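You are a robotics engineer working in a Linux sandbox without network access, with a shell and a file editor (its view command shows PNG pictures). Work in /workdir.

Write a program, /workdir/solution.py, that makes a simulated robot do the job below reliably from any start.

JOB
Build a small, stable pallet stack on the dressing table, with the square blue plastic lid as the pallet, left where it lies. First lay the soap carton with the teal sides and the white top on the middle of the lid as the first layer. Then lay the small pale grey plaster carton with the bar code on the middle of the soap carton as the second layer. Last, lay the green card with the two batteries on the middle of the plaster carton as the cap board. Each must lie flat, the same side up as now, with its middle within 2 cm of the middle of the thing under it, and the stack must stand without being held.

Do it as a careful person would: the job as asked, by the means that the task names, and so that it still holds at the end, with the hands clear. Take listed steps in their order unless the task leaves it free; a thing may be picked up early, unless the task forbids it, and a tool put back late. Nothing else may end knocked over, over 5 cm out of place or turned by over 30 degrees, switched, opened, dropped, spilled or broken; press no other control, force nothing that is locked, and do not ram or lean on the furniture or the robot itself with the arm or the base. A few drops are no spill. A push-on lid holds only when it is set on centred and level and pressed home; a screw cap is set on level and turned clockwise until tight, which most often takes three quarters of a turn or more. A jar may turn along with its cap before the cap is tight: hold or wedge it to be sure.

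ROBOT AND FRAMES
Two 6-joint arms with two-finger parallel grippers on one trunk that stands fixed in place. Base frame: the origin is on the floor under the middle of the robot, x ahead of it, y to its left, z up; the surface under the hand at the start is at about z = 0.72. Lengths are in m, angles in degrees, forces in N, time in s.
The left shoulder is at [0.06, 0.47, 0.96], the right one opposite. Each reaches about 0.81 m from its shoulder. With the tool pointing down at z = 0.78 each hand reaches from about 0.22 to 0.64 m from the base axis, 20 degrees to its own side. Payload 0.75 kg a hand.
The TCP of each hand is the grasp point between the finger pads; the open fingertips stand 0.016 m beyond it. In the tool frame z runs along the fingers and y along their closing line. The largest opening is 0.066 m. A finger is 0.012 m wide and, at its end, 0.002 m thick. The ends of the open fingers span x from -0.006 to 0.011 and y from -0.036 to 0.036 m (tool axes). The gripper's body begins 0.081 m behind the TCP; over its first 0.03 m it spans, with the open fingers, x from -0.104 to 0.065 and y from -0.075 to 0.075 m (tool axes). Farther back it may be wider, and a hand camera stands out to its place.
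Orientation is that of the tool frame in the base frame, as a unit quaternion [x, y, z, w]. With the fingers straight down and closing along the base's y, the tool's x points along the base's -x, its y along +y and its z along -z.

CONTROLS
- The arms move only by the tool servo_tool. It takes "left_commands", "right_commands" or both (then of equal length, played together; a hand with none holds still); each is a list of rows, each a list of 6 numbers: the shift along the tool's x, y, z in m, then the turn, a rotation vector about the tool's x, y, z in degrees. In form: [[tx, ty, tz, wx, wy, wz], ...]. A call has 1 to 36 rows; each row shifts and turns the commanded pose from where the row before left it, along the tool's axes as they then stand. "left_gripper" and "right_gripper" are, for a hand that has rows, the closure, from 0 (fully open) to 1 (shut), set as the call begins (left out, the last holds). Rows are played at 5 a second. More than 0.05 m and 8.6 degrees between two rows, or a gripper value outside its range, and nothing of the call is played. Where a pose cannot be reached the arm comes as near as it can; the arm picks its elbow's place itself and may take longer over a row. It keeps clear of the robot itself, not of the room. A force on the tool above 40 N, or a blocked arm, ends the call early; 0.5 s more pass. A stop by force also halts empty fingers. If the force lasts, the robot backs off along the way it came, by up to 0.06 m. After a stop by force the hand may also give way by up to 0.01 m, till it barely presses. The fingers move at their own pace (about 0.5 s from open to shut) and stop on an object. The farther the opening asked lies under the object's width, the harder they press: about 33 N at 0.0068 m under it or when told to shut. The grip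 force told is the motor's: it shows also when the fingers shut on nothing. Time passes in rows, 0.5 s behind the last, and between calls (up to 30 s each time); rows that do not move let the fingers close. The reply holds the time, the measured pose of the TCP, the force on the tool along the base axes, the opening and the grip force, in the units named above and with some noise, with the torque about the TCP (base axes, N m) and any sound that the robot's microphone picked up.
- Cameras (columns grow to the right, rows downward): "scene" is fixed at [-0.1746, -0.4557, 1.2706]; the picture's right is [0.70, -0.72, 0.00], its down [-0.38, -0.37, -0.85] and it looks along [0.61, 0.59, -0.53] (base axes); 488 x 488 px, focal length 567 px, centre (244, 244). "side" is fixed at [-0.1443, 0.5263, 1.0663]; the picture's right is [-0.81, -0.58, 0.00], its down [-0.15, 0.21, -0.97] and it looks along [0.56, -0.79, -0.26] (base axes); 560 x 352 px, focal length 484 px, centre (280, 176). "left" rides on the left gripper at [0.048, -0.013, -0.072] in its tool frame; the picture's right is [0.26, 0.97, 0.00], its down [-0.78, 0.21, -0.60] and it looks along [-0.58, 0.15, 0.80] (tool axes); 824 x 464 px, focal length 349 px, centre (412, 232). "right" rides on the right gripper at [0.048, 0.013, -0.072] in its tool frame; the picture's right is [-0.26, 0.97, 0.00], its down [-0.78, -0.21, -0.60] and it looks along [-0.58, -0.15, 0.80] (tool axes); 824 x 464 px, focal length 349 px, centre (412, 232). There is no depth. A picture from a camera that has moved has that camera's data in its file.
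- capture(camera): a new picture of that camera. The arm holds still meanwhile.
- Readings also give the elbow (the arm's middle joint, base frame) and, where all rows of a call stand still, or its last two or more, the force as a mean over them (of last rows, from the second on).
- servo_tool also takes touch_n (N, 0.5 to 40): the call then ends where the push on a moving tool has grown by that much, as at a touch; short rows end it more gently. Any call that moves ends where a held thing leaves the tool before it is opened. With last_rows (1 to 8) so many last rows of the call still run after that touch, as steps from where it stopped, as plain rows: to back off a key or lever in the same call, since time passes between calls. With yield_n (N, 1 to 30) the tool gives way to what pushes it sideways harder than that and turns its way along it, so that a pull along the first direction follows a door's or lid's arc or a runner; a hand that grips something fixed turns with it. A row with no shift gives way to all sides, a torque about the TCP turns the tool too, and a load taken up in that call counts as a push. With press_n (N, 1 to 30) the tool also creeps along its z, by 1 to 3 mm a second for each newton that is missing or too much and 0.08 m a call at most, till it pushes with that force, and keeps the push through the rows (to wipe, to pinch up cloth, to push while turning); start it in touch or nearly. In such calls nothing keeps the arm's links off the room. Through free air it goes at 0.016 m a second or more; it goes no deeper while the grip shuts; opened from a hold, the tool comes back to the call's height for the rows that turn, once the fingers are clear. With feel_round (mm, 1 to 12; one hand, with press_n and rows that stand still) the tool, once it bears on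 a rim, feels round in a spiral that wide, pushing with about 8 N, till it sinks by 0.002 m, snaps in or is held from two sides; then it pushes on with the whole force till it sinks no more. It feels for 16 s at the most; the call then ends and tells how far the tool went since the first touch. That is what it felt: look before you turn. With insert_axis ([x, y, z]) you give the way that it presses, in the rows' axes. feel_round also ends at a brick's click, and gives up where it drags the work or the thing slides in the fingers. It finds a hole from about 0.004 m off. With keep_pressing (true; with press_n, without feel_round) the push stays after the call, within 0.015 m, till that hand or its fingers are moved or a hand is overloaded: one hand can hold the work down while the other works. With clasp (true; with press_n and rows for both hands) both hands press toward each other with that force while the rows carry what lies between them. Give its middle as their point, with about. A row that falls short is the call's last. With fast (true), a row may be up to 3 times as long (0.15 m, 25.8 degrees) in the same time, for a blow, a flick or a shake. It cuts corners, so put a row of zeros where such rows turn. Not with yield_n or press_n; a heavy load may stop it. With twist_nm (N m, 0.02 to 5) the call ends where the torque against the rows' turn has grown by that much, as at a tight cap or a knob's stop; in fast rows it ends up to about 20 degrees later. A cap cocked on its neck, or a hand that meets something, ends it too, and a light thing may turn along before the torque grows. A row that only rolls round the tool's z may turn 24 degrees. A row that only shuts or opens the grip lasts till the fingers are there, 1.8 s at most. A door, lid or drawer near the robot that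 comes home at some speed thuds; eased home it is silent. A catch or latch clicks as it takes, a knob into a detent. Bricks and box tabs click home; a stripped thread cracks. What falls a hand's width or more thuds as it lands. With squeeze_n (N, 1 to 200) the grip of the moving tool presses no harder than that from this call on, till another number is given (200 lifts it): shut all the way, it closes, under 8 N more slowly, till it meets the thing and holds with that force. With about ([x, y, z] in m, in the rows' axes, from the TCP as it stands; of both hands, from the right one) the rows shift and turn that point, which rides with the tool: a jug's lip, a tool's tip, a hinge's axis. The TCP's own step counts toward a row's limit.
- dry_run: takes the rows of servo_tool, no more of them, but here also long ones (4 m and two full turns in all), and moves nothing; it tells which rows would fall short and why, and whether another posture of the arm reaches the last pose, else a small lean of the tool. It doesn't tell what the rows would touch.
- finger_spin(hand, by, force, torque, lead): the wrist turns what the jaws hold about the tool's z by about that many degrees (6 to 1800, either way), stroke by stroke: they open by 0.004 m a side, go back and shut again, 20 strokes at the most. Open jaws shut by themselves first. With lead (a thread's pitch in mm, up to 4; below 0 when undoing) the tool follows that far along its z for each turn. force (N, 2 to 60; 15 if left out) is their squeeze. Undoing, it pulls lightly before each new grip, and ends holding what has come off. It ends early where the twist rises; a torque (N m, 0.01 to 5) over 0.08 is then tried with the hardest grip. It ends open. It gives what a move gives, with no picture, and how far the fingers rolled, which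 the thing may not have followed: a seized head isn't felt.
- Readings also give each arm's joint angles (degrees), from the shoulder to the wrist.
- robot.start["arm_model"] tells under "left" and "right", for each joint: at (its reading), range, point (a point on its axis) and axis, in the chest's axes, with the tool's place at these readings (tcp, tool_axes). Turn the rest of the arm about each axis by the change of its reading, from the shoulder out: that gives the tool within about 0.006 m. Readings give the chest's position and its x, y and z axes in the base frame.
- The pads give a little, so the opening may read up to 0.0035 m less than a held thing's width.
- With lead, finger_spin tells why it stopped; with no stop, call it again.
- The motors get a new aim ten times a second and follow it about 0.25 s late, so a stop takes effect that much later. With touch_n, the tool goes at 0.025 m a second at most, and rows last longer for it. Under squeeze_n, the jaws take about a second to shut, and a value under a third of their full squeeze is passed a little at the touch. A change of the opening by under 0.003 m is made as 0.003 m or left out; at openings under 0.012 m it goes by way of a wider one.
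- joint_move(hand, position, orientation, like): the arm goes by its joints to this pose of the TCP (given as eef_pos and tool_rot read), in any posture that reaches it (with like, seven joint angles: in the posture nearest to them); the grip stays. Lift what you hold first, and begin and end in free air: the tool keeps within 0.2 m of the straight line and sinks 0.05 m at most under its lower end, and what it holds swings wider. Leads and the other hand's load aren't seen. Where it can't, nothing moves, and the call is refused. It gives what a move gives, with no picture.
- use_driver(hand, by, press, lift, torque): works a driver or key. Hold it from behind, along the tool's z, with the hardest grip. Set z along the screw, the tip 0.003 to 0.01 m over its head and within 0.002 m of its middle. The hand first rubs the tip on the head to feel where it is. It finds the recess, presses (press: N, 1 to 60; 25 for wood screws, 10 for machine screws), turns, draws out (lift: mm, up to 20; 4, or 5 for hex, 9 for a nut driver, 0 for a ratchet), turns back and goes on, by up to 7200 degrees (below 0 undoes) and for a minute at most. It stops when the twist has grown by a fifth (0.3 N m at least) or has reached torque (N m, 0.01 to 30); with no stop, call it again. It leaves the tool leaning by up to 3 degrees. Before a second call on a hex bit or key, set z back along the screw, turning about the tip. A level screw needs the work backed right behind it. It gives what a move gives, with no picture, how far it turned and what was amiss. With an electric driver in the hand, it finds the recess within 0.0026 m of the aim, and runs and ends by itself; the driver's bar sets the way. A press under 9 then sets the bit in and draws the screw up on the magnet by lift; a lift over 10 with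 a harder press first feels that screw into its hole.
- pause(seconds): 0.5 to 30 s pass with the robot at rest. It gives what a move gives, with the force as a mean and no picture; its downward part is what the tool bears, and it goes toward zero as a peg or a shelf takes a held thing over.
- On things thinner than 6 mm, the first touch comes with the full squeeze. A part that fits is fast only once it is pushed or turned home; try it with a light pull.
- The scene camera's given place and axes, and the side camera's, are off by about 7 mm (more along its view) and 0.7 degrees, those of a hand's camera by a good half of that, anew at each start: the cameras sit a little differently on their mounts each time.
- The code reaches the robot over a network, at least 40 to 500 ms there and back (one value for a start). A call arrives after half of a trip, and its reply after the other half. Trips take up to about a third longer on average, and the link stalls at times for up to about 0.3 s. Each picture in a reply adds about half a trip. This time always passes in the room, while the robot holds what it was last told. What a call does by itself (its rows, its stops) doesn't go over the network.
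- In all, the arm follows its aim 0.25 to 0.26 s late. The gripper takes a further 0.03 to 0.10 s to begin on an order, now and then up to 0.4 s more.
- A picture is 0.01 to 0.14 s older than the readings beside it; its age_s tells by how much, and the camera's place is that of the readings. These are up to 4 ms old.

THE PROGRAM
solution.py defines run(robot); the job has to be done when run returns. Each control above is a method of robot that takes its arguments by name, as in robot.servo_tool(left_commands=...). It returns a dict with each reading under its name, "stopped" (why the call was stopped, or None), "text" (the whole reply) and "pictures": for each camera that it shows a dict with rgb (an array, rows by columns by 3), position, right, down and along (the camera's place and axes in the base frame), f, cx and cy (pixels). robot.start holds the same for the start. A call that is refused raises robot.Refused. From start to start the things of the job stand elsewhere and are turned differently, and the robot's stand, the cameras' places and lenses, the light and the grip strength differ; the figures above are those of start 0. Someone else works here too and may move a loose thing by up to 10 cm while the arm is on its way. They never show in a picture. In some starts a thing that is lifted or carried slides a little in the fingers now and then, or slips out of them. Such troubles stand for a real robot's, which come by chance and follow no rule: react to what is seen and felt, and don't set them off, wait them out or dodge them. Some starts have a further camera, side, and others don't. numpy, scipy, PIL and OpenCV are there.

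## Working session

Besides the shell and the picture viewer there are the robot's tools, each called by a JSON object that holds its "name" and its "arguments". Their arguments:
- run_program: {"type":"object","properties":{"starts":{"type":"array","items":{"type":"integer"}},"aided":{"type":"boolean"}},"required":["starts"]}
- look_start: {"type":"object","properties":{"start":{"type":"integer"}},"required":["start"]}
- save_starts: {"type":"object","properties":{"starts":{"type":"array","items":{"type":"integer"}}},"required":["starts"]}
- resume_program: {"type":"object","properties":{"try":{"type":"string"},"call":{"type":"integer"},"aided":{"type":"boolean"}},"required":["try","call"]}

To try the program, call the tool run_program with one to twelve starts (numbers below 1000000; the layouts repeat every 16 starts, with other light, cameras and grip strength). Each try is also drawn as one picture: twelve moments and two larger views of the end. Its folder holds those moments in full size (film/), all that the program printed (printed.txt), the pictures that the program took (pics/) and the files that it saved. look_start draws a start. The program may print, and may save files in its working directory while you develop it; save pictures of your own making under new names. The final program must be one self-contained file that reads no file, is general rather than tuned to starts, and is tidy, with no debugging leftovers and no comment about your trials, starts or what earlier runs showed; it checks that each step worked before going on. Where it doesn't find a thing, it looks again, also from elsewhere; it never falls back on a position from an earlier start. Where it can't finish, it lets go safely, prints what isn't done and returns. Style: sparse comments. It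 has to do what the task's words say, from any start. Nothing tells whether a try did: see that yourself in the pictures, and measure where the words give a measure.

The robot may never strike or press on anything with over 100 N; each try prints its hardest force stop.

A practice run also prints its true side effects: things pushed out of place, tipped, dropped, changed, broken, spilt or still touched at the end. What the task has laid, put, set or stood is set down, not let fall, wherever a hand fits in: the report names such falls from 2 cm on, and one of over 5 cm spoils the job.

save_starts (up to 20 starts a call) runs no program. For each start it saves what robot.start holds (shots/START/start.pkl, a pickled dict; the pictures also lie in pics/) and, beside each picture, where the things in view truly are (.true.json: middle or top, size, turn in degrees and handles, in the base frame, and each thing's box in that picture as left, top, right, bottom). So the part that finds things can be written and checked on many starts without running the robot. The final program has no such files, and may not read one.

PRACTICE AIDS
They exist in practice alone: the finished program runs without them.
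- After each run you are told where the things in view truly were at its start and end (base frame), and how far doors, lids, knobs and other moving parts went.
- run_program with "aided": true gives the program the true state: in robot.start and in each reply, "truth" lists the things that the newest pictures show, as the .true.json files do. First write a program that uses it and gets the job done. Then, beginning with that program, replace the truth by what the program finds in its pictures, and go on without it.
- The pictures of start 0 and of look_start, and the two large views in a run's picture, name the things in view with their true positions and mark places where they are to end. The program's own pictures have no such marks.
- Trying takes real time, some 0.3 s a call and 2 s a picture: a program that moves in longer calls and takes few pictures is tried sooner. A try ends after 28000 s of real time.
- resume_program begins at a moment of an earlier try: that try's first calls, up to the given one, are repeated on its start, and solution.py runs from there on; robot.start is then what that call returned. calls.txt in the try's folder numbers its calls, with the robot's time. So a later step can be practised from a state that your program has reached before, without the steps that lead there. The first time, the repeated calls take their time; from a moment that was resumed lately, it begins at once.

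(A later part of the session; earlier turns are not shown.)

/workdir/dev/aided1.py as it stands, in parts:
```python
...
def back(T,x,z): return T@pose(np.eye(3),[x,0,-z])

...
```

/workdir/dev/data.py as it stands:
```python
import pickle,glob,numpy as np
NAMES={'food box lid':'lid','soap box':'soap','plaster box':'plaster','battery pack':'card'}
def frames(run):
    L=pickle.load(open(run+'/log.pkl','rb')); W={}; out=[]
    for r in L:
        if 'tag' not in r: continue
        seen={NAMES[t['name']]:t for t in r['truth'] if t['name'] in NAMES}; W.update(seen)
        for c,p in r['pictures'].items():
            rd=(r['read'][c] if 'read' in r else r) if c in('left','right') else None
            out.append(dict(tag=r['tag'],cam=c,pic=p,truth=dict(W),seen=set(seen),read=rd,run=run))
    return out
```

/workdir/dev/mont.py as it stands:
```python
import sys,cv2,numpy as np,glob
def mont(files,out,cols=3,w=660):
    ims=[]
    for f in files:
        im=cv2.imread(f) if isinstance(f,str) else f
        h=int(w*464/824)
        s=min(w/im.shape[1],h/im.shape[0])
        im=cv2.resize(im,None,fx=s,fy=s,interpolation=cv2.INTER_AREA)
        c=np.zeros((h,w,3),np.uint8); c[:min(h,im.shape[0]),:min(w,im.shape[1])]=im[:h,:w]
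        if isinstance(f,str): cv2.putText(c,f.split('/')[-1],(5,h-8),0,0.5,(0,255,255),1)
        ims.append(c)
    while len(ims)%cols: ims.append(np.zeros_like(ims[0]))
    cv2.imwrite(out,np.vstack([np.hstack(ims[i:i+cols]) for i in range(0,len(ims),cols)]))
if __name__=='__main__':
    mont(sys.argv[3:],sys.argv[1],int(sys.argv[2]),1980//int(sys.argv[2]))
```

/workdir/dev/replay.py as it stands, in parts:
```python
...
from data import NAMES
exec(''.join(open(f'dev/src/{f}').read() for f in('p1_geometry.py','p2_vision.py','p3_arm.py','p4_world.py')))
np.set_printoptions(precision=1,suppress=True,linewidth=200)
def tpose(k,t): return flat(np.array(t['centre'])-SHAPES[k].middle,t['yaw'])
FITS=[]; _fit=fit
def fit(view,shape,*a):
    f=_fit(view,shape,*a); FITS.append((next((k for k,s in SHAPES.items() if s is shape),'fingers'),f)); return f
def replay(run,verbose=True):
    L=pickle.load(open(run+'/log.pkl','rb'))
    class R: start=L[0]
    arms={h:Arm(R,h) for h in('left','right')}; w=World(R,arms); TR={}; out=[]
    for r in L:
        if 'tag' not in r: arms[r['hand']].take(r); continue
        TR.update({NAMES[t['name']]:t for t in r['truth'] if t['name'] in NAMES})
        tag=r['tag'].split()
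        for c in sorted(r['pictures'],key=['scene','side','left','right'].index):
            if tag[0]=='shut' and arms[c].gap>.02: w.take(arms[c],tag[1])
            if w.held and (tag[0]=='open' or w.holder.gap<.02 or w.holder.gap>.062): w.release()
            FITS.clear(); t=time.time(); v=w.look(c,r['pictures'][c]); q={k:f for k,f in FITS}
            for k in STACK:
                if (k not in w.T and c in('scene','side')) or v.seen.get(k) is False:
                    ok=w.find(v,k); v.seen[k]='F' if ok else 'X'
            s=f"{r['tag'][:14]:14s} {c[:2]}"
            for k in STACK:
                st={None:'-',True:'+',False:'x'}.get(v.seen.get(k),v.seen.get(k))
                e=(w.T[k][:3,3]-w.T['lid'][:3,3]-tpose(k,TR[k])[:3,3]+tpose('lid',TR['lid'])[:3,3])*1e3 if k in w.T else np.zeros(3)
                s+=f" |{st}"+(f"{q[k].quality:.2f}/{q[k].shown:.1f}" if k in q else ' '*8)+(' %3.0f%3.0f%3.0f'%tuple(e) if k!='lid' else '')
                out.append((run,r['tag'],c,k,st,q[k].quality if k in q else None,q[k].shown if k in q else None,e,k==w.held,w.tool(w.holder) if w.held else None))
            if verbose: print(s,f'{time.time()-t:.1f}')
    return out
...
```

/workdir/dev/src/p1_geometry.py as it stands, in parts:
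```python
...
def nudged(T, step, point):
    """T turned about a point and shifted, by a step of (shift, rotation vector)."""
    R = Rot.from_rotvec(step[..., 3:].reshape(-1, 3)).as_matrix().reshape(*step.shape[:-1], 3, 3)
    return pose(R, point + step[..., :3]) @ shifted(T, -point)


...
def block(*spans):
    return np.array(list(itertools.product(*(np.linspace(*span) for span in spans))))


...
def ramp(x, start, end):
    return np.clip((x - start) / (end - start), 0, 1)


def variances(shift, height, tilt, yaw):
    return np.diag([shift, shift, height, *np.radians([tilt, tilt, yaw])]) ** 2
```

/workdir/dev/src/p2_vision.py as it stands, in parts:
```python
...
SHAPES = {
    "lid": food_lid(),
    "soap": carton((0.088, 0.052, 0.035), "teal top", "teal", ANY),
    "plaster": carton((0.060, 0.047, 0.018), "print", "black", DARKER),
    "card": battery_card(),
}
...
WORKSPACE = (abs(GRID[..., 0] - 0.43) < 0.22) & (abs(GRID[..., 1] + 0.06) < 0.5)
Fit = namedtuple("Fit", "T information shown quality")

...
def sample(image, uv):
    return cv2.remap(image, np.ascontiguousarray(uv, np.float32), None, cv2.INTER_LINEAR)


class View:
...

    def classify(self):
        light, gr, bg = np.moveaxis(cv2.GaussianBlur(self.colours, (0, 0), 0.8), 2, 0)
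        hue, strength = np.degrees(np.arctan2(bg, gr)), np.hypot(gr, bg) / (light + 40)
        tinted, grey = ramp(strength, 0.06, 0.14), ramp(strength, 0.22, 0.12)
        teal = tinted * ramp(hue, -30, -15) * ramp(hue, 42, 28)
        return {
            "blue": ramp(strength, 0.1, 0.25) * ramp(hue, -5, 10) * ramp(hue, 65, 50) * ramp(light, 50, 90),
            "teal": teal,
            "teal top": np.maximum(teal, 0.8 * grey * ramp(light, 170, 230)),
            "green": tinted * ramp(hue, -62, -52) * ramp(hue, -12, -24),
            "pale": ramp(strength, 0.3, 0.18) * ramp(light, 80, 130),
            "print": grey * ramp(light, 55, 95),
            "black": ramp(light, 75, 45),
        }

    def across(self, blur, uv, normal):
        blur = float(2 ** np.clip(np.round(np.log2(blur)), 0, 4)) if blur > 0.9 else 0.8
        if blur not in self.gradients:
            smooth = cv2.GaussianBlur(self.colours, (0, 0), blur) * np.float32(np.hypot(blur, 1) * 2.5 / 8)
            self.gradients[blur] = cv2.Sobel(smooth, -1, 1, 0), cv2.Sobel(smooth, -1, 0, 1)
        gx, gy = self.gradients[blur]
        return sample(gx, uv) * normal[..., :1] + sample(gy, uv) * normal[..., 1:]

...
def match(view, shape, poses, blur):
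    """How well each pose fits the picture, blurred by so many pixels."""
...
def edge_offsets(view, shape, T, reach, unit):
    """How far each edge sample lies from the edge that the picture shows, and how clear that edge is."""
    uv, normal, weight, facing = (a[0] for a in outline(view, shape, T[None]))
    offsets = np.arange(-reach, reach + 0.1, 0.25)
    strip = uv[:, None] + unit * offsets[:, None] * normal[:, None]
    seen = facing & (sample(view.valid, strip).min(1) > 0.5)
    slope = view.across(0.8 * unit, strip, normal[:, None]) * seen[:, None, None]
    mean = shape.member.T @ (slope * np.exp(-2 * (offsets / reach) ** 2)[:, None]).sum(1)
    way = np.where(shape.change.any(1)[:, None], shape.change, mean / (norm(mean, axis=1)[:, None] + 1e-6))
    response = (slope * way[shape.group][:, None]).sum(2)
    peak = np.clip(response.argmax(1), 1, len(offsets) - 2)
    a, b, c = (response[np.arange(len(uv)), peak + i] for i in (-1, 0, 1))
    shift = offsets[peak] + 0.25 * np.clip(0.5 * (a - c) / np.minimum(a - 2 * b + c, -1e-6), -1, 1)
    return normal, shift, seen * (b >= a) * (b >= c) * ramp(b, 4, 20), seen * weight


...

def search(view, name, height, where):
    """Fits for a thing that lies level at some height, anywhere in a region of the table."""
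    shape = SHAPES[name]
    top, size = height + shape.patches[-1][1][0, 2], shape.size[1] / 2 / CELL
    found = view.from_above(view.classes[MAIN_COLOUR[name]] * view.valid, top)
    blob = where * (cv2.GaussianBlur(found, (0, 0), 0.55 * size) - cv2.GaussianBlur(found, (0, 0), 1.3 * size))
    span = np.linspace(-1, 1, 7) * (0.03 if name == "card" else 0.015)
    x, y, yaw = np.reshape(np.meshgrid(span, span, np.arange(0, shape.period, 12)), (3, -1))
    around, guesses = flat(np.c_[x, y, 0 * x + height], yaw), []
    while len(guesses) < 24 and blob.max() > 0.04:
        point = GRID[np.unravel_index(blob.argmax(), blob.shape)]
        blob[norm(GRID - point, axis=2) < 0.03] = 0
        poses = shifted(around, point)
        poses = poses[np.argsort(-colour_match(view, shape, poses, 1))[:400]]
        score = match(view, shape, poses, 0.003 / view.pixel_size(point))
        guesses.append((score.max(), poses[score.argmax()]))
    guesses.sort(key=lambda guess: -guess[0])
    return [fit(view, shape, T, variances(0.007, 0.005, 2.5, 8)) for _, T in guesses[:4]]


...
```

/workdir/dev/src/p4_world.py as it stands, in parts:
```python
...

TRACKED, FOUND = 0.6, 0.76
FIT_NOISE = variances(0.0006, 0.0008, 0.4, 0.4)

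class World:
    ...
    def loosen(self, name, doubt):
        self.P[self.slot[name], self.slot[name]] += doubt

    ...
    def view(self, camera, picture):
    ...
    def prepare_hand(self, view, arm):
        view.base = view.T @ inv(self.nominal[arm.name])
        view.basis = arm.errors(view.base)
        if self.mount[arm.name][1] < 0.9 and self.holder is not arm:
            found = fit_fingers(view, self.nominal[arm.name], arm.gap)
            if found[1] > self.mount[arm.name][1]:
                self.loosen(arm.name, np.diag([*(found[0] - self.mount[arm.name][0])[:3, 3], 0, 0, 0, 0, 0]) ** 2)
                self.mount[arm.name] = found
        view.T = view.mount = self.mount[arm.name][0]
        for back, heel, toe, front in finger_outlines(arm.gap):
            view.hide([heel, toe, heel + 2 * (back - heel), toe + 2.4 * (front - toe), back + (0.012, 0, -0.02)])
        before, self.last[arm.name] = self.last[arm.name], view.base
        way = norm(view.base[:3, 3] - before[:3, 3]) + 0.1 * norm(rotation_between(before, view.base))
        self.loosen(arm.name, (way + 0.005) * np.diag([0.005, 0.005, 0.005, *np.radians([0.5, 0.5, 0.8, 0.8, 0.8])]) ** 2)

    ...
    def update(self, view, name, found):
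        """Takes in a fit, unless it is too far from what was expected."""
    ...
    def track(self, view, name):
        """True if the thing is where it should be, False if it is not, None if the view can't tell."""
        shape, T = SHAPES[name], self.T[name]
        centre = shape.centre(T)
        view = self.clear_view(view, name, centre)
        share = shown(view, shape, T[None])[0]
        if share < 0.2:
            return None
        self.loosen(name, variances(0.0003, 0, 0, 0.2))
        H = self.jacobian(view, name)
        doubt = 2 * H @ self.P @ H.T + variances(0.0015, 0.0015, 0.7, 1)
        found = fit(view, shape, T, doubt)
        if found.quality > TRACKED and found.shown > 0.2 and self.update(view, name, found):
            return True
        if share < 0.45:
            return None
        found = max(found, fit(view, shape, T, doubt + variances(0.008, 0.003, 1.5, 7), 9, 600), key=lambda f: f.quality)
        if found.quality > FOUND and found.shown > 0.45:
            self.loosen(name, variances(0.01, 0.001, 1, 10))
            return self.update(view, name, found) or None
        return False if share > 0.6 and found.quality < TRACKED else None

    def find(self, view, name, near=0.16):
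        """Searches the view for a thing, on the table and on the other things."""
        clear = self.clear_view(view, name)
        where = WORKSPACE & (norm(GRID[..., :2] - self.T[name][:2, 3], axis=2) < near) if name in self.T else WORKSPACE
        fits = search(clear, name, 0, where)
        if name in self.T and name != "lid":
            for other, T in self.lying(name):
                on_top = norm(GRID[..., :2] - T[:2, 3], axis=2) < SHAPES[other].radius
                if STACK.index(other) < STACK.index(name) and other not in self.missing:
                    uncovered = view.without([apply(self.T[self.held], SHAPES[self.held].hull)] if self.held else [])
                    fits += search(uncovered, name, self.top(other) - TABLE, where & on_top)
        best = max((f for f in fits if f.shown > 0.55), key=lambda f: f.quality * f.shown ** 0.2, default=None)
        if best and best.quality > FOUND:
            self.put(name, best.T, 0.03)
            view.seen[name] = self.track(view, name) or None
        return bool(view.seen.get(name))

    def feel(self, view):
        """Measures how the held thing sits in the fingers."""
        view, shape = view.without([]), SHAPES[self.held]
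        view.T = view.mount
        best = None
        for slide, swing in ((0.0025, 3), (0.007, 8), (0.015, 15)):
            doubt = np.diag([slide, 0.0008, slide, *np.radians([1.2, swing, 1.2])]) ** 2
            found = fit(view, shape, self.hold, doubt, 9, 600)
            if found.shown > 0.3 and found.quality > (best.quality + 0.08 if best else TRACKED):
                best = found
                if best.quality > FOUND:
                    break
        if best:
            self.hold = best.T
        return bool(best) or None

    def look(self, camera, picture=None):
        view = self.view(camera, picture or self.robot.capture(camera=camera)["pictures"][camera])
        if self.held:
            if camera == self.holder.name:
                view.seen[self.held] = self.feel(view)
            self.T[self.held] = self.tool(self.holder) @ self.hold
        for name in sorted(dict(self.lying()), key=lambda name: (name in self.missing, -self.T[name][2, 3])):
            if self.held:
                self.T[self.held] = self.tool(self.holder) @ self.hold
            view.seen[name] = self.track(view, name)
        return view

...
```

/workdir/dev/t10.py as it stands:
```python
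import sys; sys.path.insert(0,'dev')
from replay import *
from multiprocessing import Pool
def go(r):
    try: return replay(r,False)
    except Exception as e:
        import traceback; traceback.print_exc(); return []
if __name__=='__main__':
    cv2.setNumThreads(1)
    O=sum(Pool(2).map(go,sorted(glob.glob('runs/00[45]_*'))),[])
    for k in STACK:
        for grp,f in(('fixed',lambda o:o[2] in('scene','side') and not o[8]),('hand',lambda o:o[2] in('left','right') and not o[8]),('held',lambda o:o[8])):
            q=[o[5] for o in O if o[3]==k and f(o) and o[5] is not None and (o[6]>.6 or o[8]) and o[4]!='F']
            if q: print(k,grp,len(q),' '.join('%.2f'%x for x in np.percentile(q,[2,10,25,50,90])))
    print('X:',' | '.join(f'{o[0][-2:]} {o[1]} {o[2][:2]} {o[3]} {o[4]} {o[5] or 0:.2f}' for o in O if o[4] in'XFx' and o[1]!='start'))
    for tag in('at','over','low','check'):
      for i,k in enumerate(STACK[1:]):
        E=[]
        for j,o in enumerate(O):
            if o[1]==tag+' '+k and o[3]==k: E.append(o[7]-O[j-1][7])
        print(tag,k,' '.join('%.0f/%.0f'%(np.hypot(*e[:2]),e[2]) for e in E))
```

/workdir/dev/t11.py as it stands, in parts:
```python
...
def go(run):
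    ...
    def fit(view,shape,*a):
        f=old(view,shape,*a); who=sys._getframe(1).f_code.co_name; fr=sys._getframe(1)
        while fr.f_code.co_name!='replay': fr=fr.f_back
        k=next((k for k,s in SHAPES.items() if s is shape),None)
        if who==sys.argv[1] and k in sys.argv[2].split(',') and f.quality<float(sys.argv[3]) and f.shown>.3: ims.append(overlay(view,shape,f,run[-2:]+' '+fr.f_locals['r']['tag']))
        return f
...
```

View /workdir/dev/o.png

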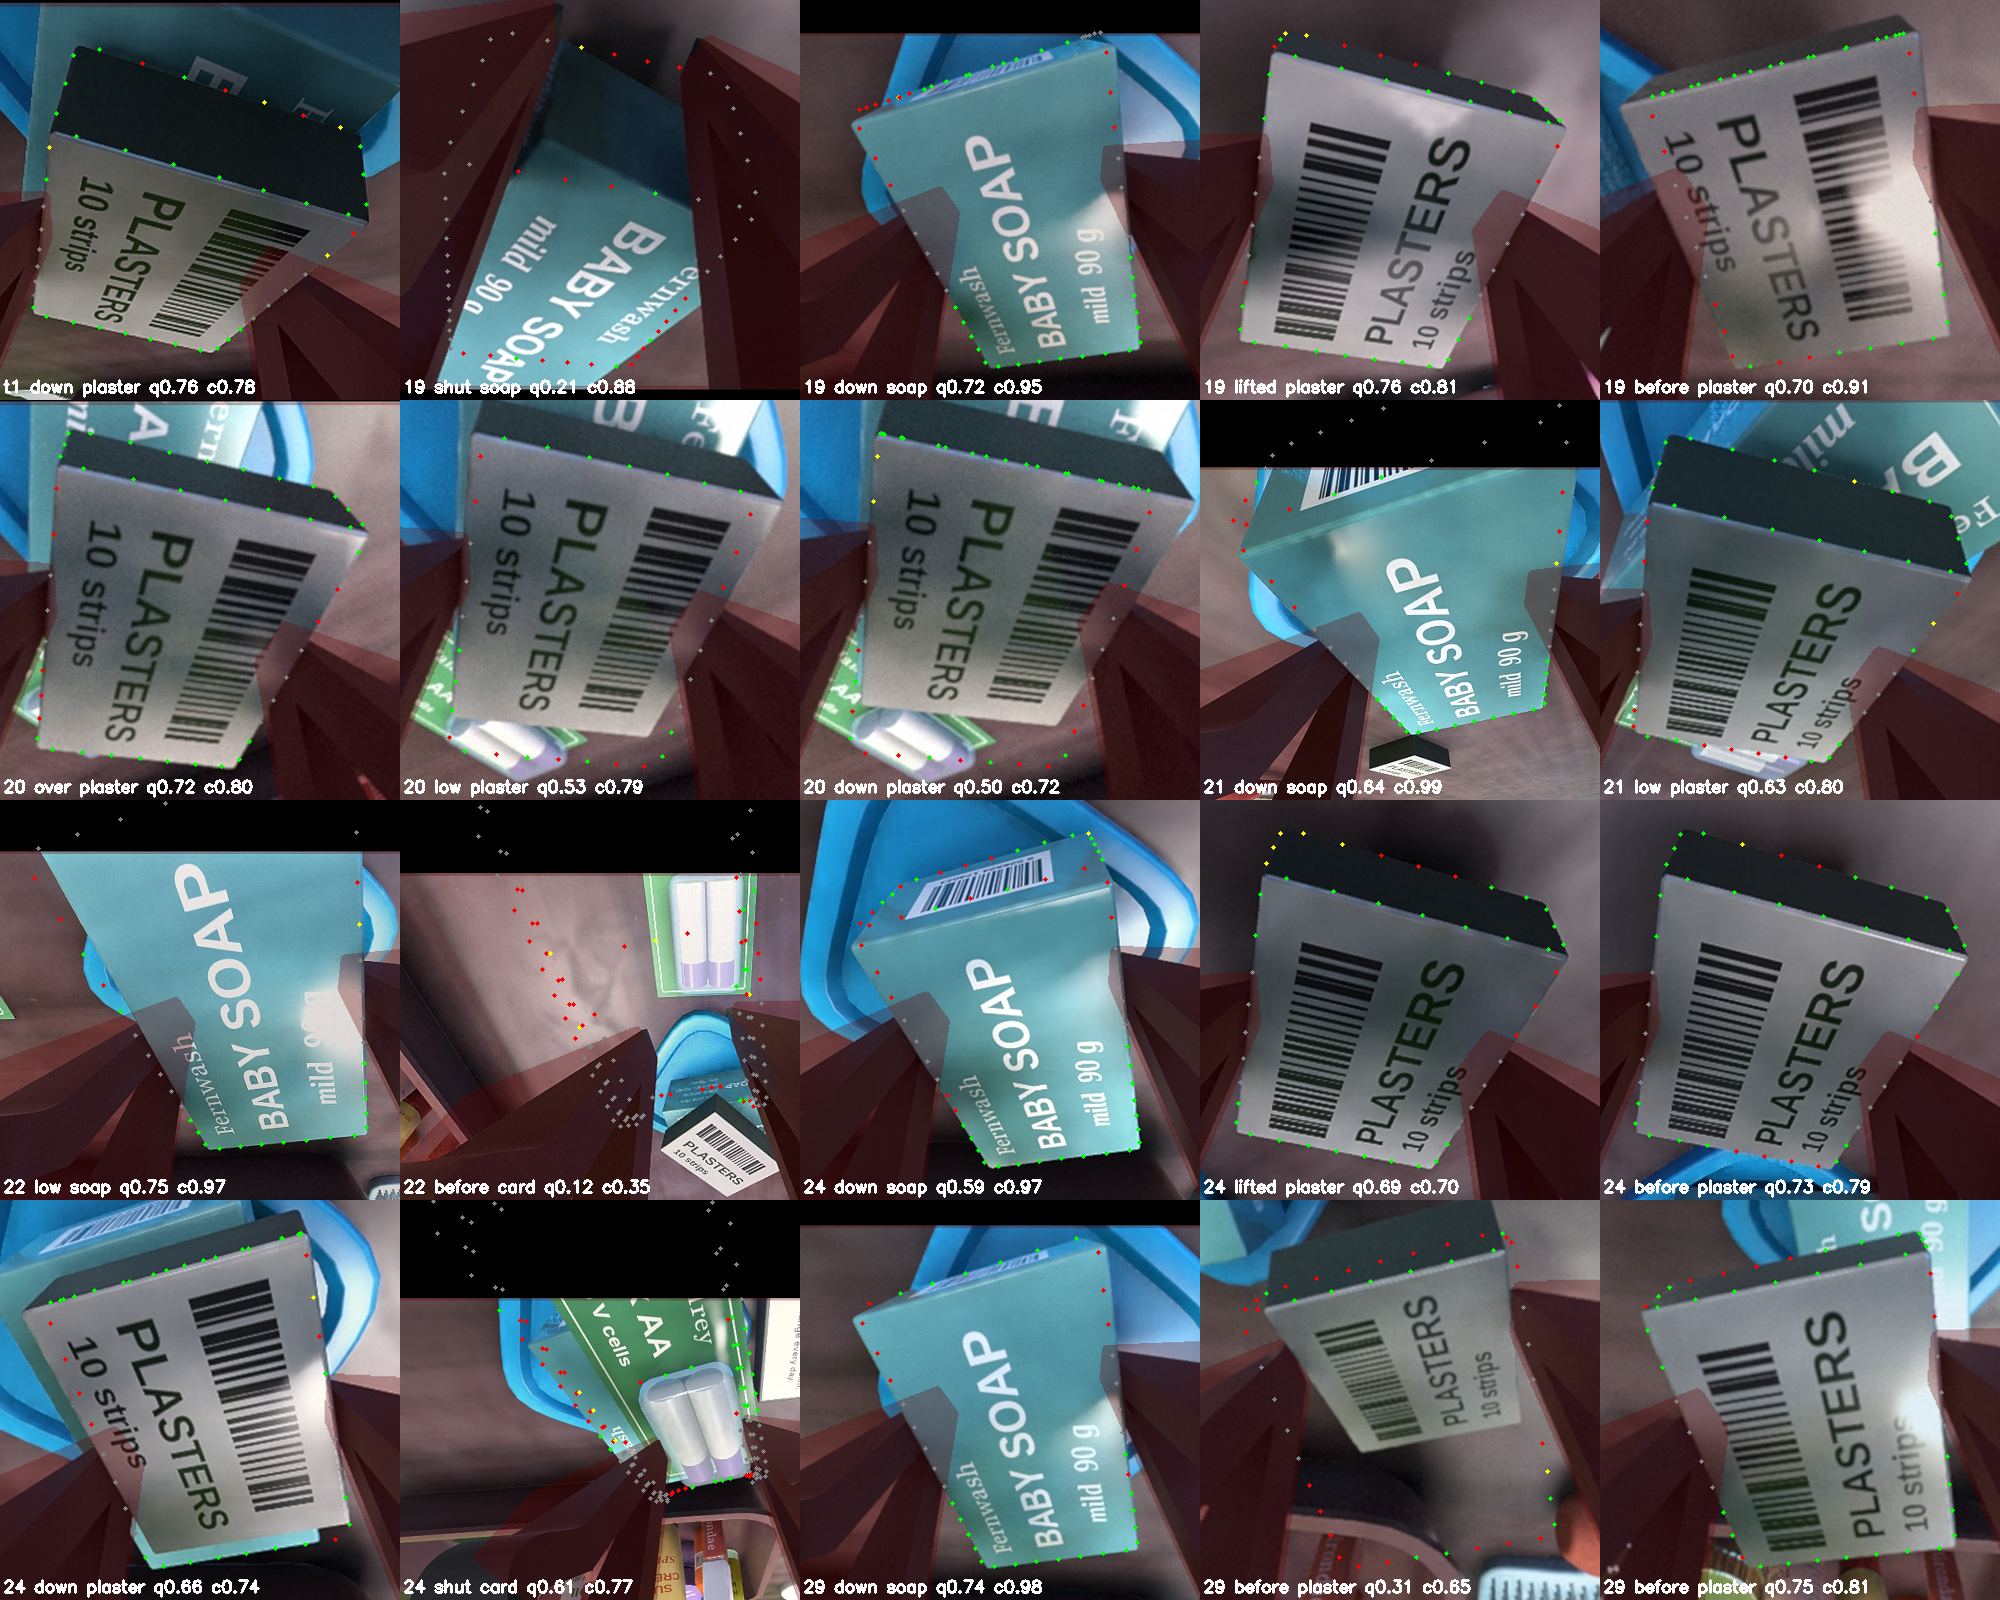

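```bash
cd /workdir/dev/src; python3 - <<'E'
s=open('p4_world.py').read()
a=s.index('        best = None\n        for slide'); b=s.index('    def look')
s=s[:a]+'''        doubts = [np.diag([slide, 0.0006, slide, *np.radians([1, 1000 * slide, 1])]) ** 2 for slide in (0.0007, 0.002)]
        best = best_fit(view, shape, [(self.hold, doubt) for doubt in doubts])
        if best.quality < FOUND:
            x, z, swing = block((-0.02, 0.02, 27), (-0.006, 0.024, 21), (-0.6, 0.6, 25)).T
            poses = nudged(self.hold, np.c_[x, 0 * x, z, 0 * x, swing, 0 * x], np.zeros(3))
            score = match(view, shape, poses, 8) - 0.05 * (swing ** 2 + 1000 * (x ** 2 + z ** 2))
            slid = best_fit(view, shape, [(T, doubts[1]) for T in poses[np.argsort(-score)[:16:4]]])
            best = slid if slid.quality > max(best.quality + 0.1, TRACKED + 0.05) else best
        if best.quality > TRACKED:
            self.hold = best.T
            return True
        return None

'''+s[b:]
a=s.index('        found = fit(view, shape, T, doubt)\n'); b=s.index('    def find')
s=s[:a]+'''        found = best_fit(view, shape, [(T, doubt), (T, doubt / 9)])
        if found.quality < FOUND and share > 0.45:
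            wide = best_fit(view, shape, [(T, doubt + variances(d, 0.002, 1.5, 1000 * d)) for d in (0.005, 0.012)])
            found = wide if wide.quality > max(found.quality + 0.1, FOUND) else found
        if found.quality > (TRACKED if found.shown > 0.45 else FOUND):
            if self.update(view, name, found):
                return True
            if found.quality > FOUND and found.shown > 0.45:
                self.loosen(name, variances(0.01, 0.001, 1, 10))
                return self.update(view, name, found) or None
        return False if share > 0.5 and found.quality < TRACKED else None

'''+s[b:]
s=s.replace('''TRACKED, FOUND = 0.6, 0.76
''','')
open('p4_world.py','w').write(s)
s=open('p2_vision.py').read()
s=s.replace('Fit = namedtuple(','TRACKED, FOUND = 0.6, 0.78\nFit = namedtuple(')
s=s.replace('''def search(view''','''def best_fit(view, shape, starts):
    """Tries (guess, doubt) pairs until one fits well."""
    best = None
    for guess, doubt in starts:
        found = fit(view, shape, guess, doubt)
        if found.shown < 0.2:
            found = found._replace(quality=0)
        if best is None or found.quality > best.quality + 0.02:
            best = found
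        if best.quality > FOUND + 0.05:
            break
    return best


def search(view''')
open('p2_vision.py','w').write(s)
E
cd /workdir; python3 - <<'E'
s=open('dev/replay.py').read()
s=s.replace('''FITS=[]; _fit=fit
def fit(view,shape,*a):
    f=_fit(view,shape,*a); FITS.append((next((k for k,s in SHAPES.items() if s is shape),'fingers'),f)); return f''','''FITS=[]; _fit=best_fit
def best_fit(view,shape,*a):
    f=_fit(view,shape,*a); FITS.append((next((k for k,s in SHAPES.items() if s is shape),'fingers'),f)); return f''').replace("q={k:f for k,f in FITS}","q={k:f for k,f in sorted(FITS,key=lambda a:a[1].quality)}")
open('dev/replay.py','w').write(s)
s=open('dev/t11.py').read()
s=s.replace('rp.fit','rp.best_fit').replace("and f.shown>.3:","and f.shown>.3 and 'found' not in sys._getframe(1).f_locals and 'best' not in sys._getframe(1).f_locals:")
open('dev/t11.py','w').write(s)
E
OMP_NUM_THREADS=1 python3 dev/t10.py;  OMP_NUM_THREADS=1 python3 dev/t11.py track lid,soap,plaster,card 0.68
```

```text
lid fixed 43 0.87 0.94 0.97 1.07 1.13
lid hand 31 0.76 0.91 0.98 1.03 1.08
soap fixed 64 0.75 0.80 0.85 0.92 1.00
soap hand 89 0.63 0.80 0.88 0.95 1.04
soap held 79 0.48 0.70 0.84 0.91 0.99
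plaster fixed 83 0.66 0.85 0.92 0.98 1.01
plaster hand 123 0.44 0.80 0.93 0.99 1.04
plaster held 71 0.66 0.73 0.81 0.86 0.96
card fixed 102 0.59 0.89 0.99 1.03 1.10
card hand 82 0.55 0.75 0.88 1.04 1.31
card held 57 0.86 0.98 1.05 1.18 1.31
X: 16 plan soap sc card X 0.59 | 16 before soap sc card X 0.57 | 16 before plaster sc card X 0.53 | 19 near soap le soap F 0.11 | 20 watch soap ri card X 0.56 | 20 watch plaster ri card X 0.53 | 20 open plaster le plaster X 0.47 | 22 at plaster le soap X 0.59 | 22 plan plaster sc soap X 0.34 | 22 plan card sc soap X 0.35 | 22 over card ri card X 0.11 | 22 check card ri card X 0.05 | 22 plan card sc card F 0.25 | 22 lifted card ri plaster X 0.26 | 24 open card ri plaster X 0.59 | 24 check card ri plaster X 0.42 | 24 plan card sc plaster X 0.48 | 24 look card ri plaster X 0.54 | 24 near card ri plaster X 0.49 | 24 at card ri plaster X 0.46 | 24 before card ri plaster X 0.39 | 24 before card sc plaster X 0.44 | 24 plan card sc plaster F 0.54 | 24 near card ri plaster X 0.72 | 24 lifted card ri plaster X 0.73 | 29 plan card sc soap X 0.77 | 29 end sc soap X 0.75
at soap 1/-0 1/0 1/-0 1/0 3/-0 1/-0 2/-0 2/-0 1/0 1/-0 1/-0 27/-0 3/-0 2/-0
at plaster 1/-0 2/0 1/-0 2/-0 1/-0 4/-0 1/-1 3/1 1/0 1/-0 1/-1 1/-1
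at card 2/0 1/1 1/0 1/0 7/2 2/-2 2/0 2/1 1/1 1/1 3/-1 3/-0 69/-43 4/0 3/-2 2/-1
over soap 0/-0 3/-0 1/-0 3/-0 2/-1 1/2 1/0 1/-1 2/-1 2/0 26/-2 7/-1 4/-2
over plaster 2/-1 1/1 2/-1 2/-0 3/-1 2/1 4/3 1/1 2/-1 0/-1 1/-1 1/-0
over card 1/-0 3/1 2/1 1/1 3/1 4/-3 109/0 70/-53 1/1
low soap 1/1 2/1 3/-1 2/1 2/-0 2/1 1/0 2/-1 3/-2 2/1 26/-4 9/-1 4/-0
low plaster 3/-0 1/0 2/-0 4/2 2/-1 1/0 3/2 3/0 1/0 1/0 1/-1 1/-1
low card 2/-0 1/2 1/2 1/1 3/2 4/-3 106/0 70/-53 0/0
check soap 0/-0 1/-1 0/0 1/-1 1/-1 1/-1 1/0 1/-0 2/-2 1/-0 1/-2 1/0 1/-0
check plaster 1/-1 0/-1 1/-1 1/-0 2/-1 0/-2 1/-0 22/0 1/0 0/2 2/-0 1/2
check card 2/0 0/-1 5/0 1/0 2/0 3/-0 110/1 74/-43 3/0
78
```

View /workdir/dev/o.png

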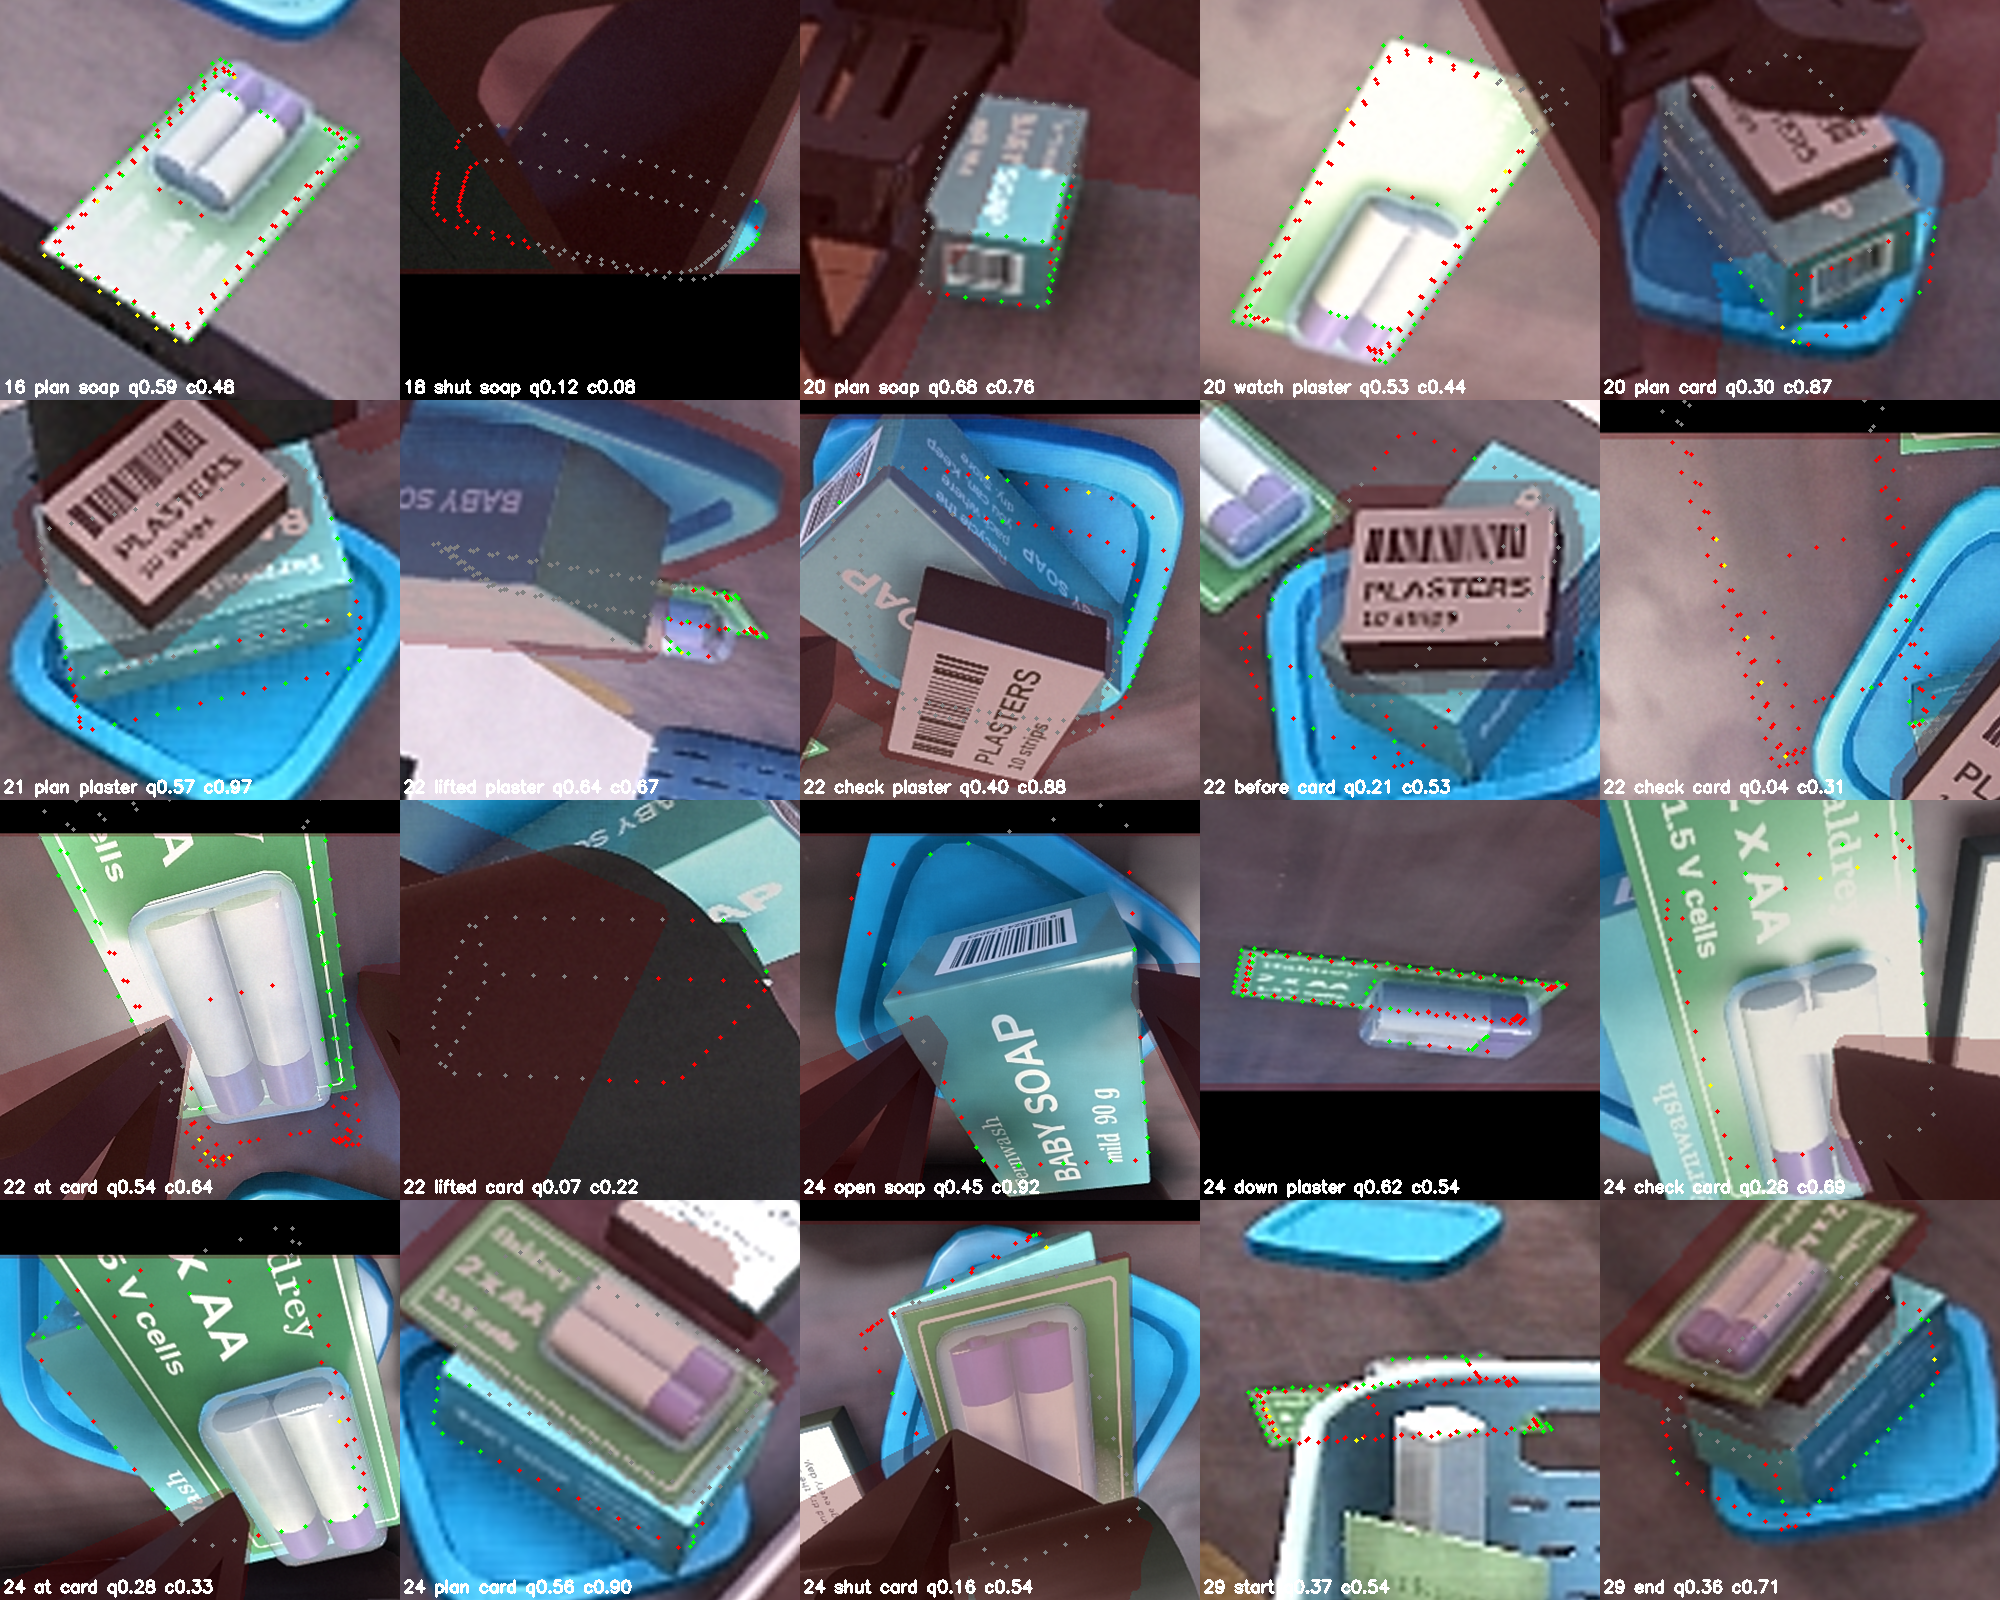

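```bash
cd /workdir/dev/src; python3 - <<'E'
s=open('p2_vision.py').read()
a=s.index('    def classify'); b=s.index('    def across')
s=s[:a]+'''    def classify(self):
        light, gr, bg = np.moveaxis(cv2.GaussianBlur(self.colours, (0, 0), 0.8), 2, 0)
        hue, strength = np.degrees(np.arctan2(bg, gr)), np.hypot(gr, bg) / (light + 40)
        tinted, grey = ramp(strength, 0.06, 0.14), ramp(strength, 0.22, 0.12)
        glare = ramp(light, 190, 235) * ramp(gr, -10, -2)
        teal = tinted * ramp(hue, -30, -15) * ramp(hue, 42, 28)
        blue = ramp(strength, 0.1, 0.22) * ramp(hue + 20 * ramp(light, 150, 200), -5, 10) * ramp(hue, 65, 50)
        return {
            "blue": np.maximum(blue * ramp(light, 50, 90), 0.7 * glare),
            "teal": teal,
            "teal top": np.maximum(teal, 0.8 * glare),
            "green": np.maximum(tinted * ramp(hue, -62, -52) * ramp(hue, -12, -24), 0.7 * glare),
            "pale": ramp(strength, 0.3, 0.18) * ramp(light, 80, 130),
            "print": grey * ramp(light, 55, 95),
            "black": ramp(light, 75, 45),
            "washed out": cv2.erode(ramp(light, 180, 220), np.ones((5, 5))),
        }

'''+s[b:]
s=s.replace('''    return normal, shift, seen * (b >= a) * (b >= c) * ramp(b, 4, 20), seen * weight
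''','''    clear = seen * (b >= a) * (b >= c) * ramp(b, 4, 20)
    washed_out = sample(view.classes["washed out"], uv[None])[0] * (shape.weight < 0.5) * (1 - clear)
    return normal, shift, clear, seen * weight * (1 - washed_out)
''')
open('p2_vision.py','w').write(s)
s=open('p4_world.py').read()
s=s.replace('''back + (0.012, 0, -0.02)])''','''back + (0.014, 0, -0.02),
                       back + (0.014, np.sign(back[1]) * 0.06, -0.04)])''')
open('p4_world.py','w').write(s)
E
cd /workdir; python3 dev/replay.py runs/005_start29 | cut -c1-110 | sed -n 1,48p; grep -n "moved soap\|hand\|STOP" runs/005_start29/notes.txt | head -24
```

```text
start          sc |F         |F           1  6  0 |F           1  5 -0 |F           2 -2 -0 2.1
start          si |+0.98/1.0 |+0.78/1.0   1  3 -0 |+1.04/0.9   1  2 -1 |X0.44/1.0   2 -0 -1 0.8
start          le |+1.11/0.4 |+1.00/0.8  -0  2 -0 |+0.98/0.4   0  1 -1 |-           2 -0 -1 0.3
start          ri |-         |-          -0  2 -0 |-           0  1 -1 |-           2 -0 -1 0.2
plan soap      sc |+1.09/1.0 |+0.93/1.0  -0  3 -0 |+0.98/1.0   0  2 -1 |+1.03/1.0   2 -0 -1 0.2
look soap      ri |-         |+0.98/1.0   0  3 -0 |-           0  2 -1 |-           1 -0 -1 0.2
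near soap      ri |-         |+1.01/1.0  -0  3 -0 |-           0  2 -1 |-           2 -0 -1 0.1
at soap        ri |-         |+0.93/0.8  -0  3 -0 |-           0  2 -1 |-           2 -0 -1 0.1
shut soap      ri |-         |+0.97/0.7   0  4 -0 |-           0  2 -1 |-           2 -0 -1 0.1
lifted soap    ri |-         |+0.97/0.7  -0  5 -2 |-           0  2 -1 |-           2 -0 -1 0.1
before soap    ri |+1.06/0.2 |+0.72/0.7  -5  3 -0 |-           1  2 -1 |-           1 -0 -1 0.9
before soap    sc |+1.10/0.6 |-          -6  3 -0 |+0.97/1.0   1  2 -1 |+1.07/1.0   1  0 -1 0.2
over soap      ri |-         |+0.91/0.6  -7  2 -1 |-           1  2 -1 |-           1  0 -1 0.1
watch soap     le |-         |-          -7  2 -1 |-           1  2 -1 |-           1  0 -1 0.0
low soap       ri |-0.42/0.2 |+0.87/0.7  -9  1 -1 |-           1  2 -1 |-           1  0 -1 0.2
down soap      ri |-0.17/0.2 |+0.82/0.6  -9  0 -2 |-           1  2 -1 |-           1  0 -1 0.3
open soap      ri |-0.15/0.2 |+0.85/0.9 -10  3  1 |-           1  2 -1 |-           1 -0 -1 0.3
check soap     ri |+1.02/0.5 |+0.97/1.0  -0  1  1 |-           3  1 -1 |-          -1 -1 -1 0.2
plan soap      sc |+0.97/0.4 |+0.87/1.0   0  1  0 |+0.99/1.0   2  1 -1 |+1.06/1.0  -1 -1 -1 0.2
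look soap      ri |+1.05/0.5 |+0.94/1.0   1  0  0 |-           2  1 -1 |+1.09/0.3  -1 -4 -1 0.2
near soap      ri |+0.96/0.3 |+0.90/0.8   1  0 -0 |-           2  1 -1 |-          -1 -3 -1 0.2
at soap        ri |-         |+0.95/0.8   2  1 -0 |-           2  1 -1 |-          -2 -4 -1 0.1
shut soap      ri |-         |+0.96/0.8   2 -1 -1 |-           2 -0 -1 |-          -2 -5 -1 0.1
lifted soap    ri |-         |+0.90/0.8   1 -3 -1 |-           1 -3 -1 |-          -3 -8 -1 0.1
before soap    ri |-         |+0.92/0.8   3 -3 -2 |-           1 -3 -1 |-          -3 -8 -1 0.1
before soap    sc |+1.00/0.6 |-           3 -2 -2 |+0.99/1.0   2 -2 -2 |-          -2 -7 -1 0.1
over soap      ri |-0.00/0.2 |+0.87/0.8   2 -3 -2 |-           2 -2 -2 |-          -2 -7 -1 0.2
watch soap     le |-         |-           2 -2 -2 |-           2 -2 -2 |-          -2 -7 -1 0.0
low soap       ri |-         |+0.93/0.8   3 -2 -0 |-           2 -2 -2 |-          -2 -7 -1 0.1
down soap      ri |-         |+0.93/0.8   2 -3 -2 |-           3 -1 -2 |-          -1 -6 -1 0.6
open soap      ri |-0.00/0.2 |+0.88/0.9   2 -1 -0 |-           3 -1 -2 |-          -1 -6 -1 0.3
check soap     ri |+1.07/0.6 |+0.98/1.0   2 -1 -1 |-           3 -0 -2 |+1.05/0.6  -1 -4 -1 0.2
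plan soap      sc |+1.00/0.5 |+0.92/1.0   2 -0 -1 |+0.98/1.0   3  0 -2 |-          -1 -4 -1 0.2
plan plaster   sc |+1.00/0.5 |+0.91/1.0   1  0 -1 |+0.98/1.0   3  1 -2 |-          -1 -3 -1 0.2
look plaster   ri |-         |-           1  0 -1 |+1.00/1.0   3  1 -2 |-          -1 -3 -1 0.1
near plaster   ri |-         |-           1  0 -1 |+0.95/1.0   3  1 -2 |-          -1 -3 -1 0.1
at plaster     ri |-         |-           1  0 -1 |+0.93/1.0   3  1 -2 |-          -1 -3 -1 0.1
shut plaster   ri |-         |-           1  0 -1 |+0.90/0.8   4  1 -2 |-          -1 -3 -1 0.1
lifted plaster ri |-         |-           1  0 -1 |+0.87/0.8   3  2 -3 |-          -1 -3 -1 0.1
before plaster ri |-         |+0.99/0.4   1  0 -1 |+0.87/1.0  -0 -1 -2 |-          -1 -3 -1 0.6
before plaster sc |-         |-           1  0 -1 |-          -0 -1 -2 |-          -1 -3 -1 0.0
over plaster   ri |+0.99/0.2 |+0.88/0.4   1 -1 -1 |+0.86/0.9   0 -2 -2 |-          -2 -3 -1 0.3
watch plaster  le |-         |-           1 -1 -1 |-           1 -1 -2 |-          -2 -3 -1 0.0
low plaster    ri |+1.13/0.2 |+0.82/0.4   1 -1 -1 |+0.88/0.7   2 -1 -2 |-          -2 -3 -1 0.7
down plaster   ri |+1.11/0.3 |+0.89/0.3  -2 -0 -1 |+0.81/0.5   2 -0 -1 |-          -0 -5 -1 0.3
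open plaster   ri |+0.93/0.2 |-0.57/0.4  -4  4 -8 |-0.92/0.9  -2 12 -4 |-           1 -3 -1 0.4
check plaster  ri |+1.10/0.5 |+0.93/0.7  -1 -2 -1 |+1.01/1.0   0 -1 -2 |+1.13/0.5  -2 -3 -1 0.3
plan plaster   sc |+0.98/0.5 |+0.80/0.7  -1 -2 -2 |+0.98/1.0   0 -1 -2 |+1.03/1.0  -2 -3 -1 0.3
1:soap hand right cost 2.25 relay False G [180. -30.   0.] B [ 0.369 -0.177  0.728]
5:   moved soap [0.318, 0.136, 0.737] -90.0 0
6:   moved soap [0.317, 0.126, 0.749] -89.0 1
7:   moved soap [0.368, -0.085, 0.782] -167.0 8
9:   moved soap [0.387, -0.183, 0.787] -167.0 7
11:   moved soap [0.388, -0.18, 0.769] -167.0 7
13:   moved soap [0.388, -0.178, 0.756] -167.0 7
15:   moved soap [0.389, -0.178, 0.745] -167.0 4
16:soap hand right cost 0.31 relay False G [180.   0.   0.] B [ 0.369 -0.177  0.728]
20:   moved soap [0.392, -0.185, 0.746] -163.0 4
21:   moved soap [0.395, -0.193, 0.775] -159.0 4
23:   moved soap [0.395, -0.195, 0.777] -165.0 4
25:   moved soap [0.375, -0.19, 0.778] -165.0 4
27:   moved soap [0.375, -0.183, 0.767] -165.0 6
29:   moved soap [0.374, -0.186, 0.747] -166.0 2
31:plaster hand right cost 0.27 relay False G [180.   0.   0.] B [ 0.375 -0.187  0.764]
40:STOP stopped in row 2 (right hand): the held thing left the tool; the commanded pose is now the measured one
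43:STOP stopped in row 4 (right hand): the force on the tool passed its limit at 40 N (the readings are from after the stop); the commanded pose is now the measured one
45:   moved soap [0.379, -0.189, 0.746] -166.0 0
49:   moved soap [0.382, -0.192, 0.753] -166.0 17
52:   moved soap [0.377, -0.186, 0.746] -167.0 0
55:plaster hand right cost 0.26 relay False G [180.   0.   0.] B [ 0.377 -0.186  0.764]
59:   moved soap [0.376, -0.193, 0.746] -166.0 0
70:   moved soap [0.374, -0.188, 0.75] -166.0 14
```

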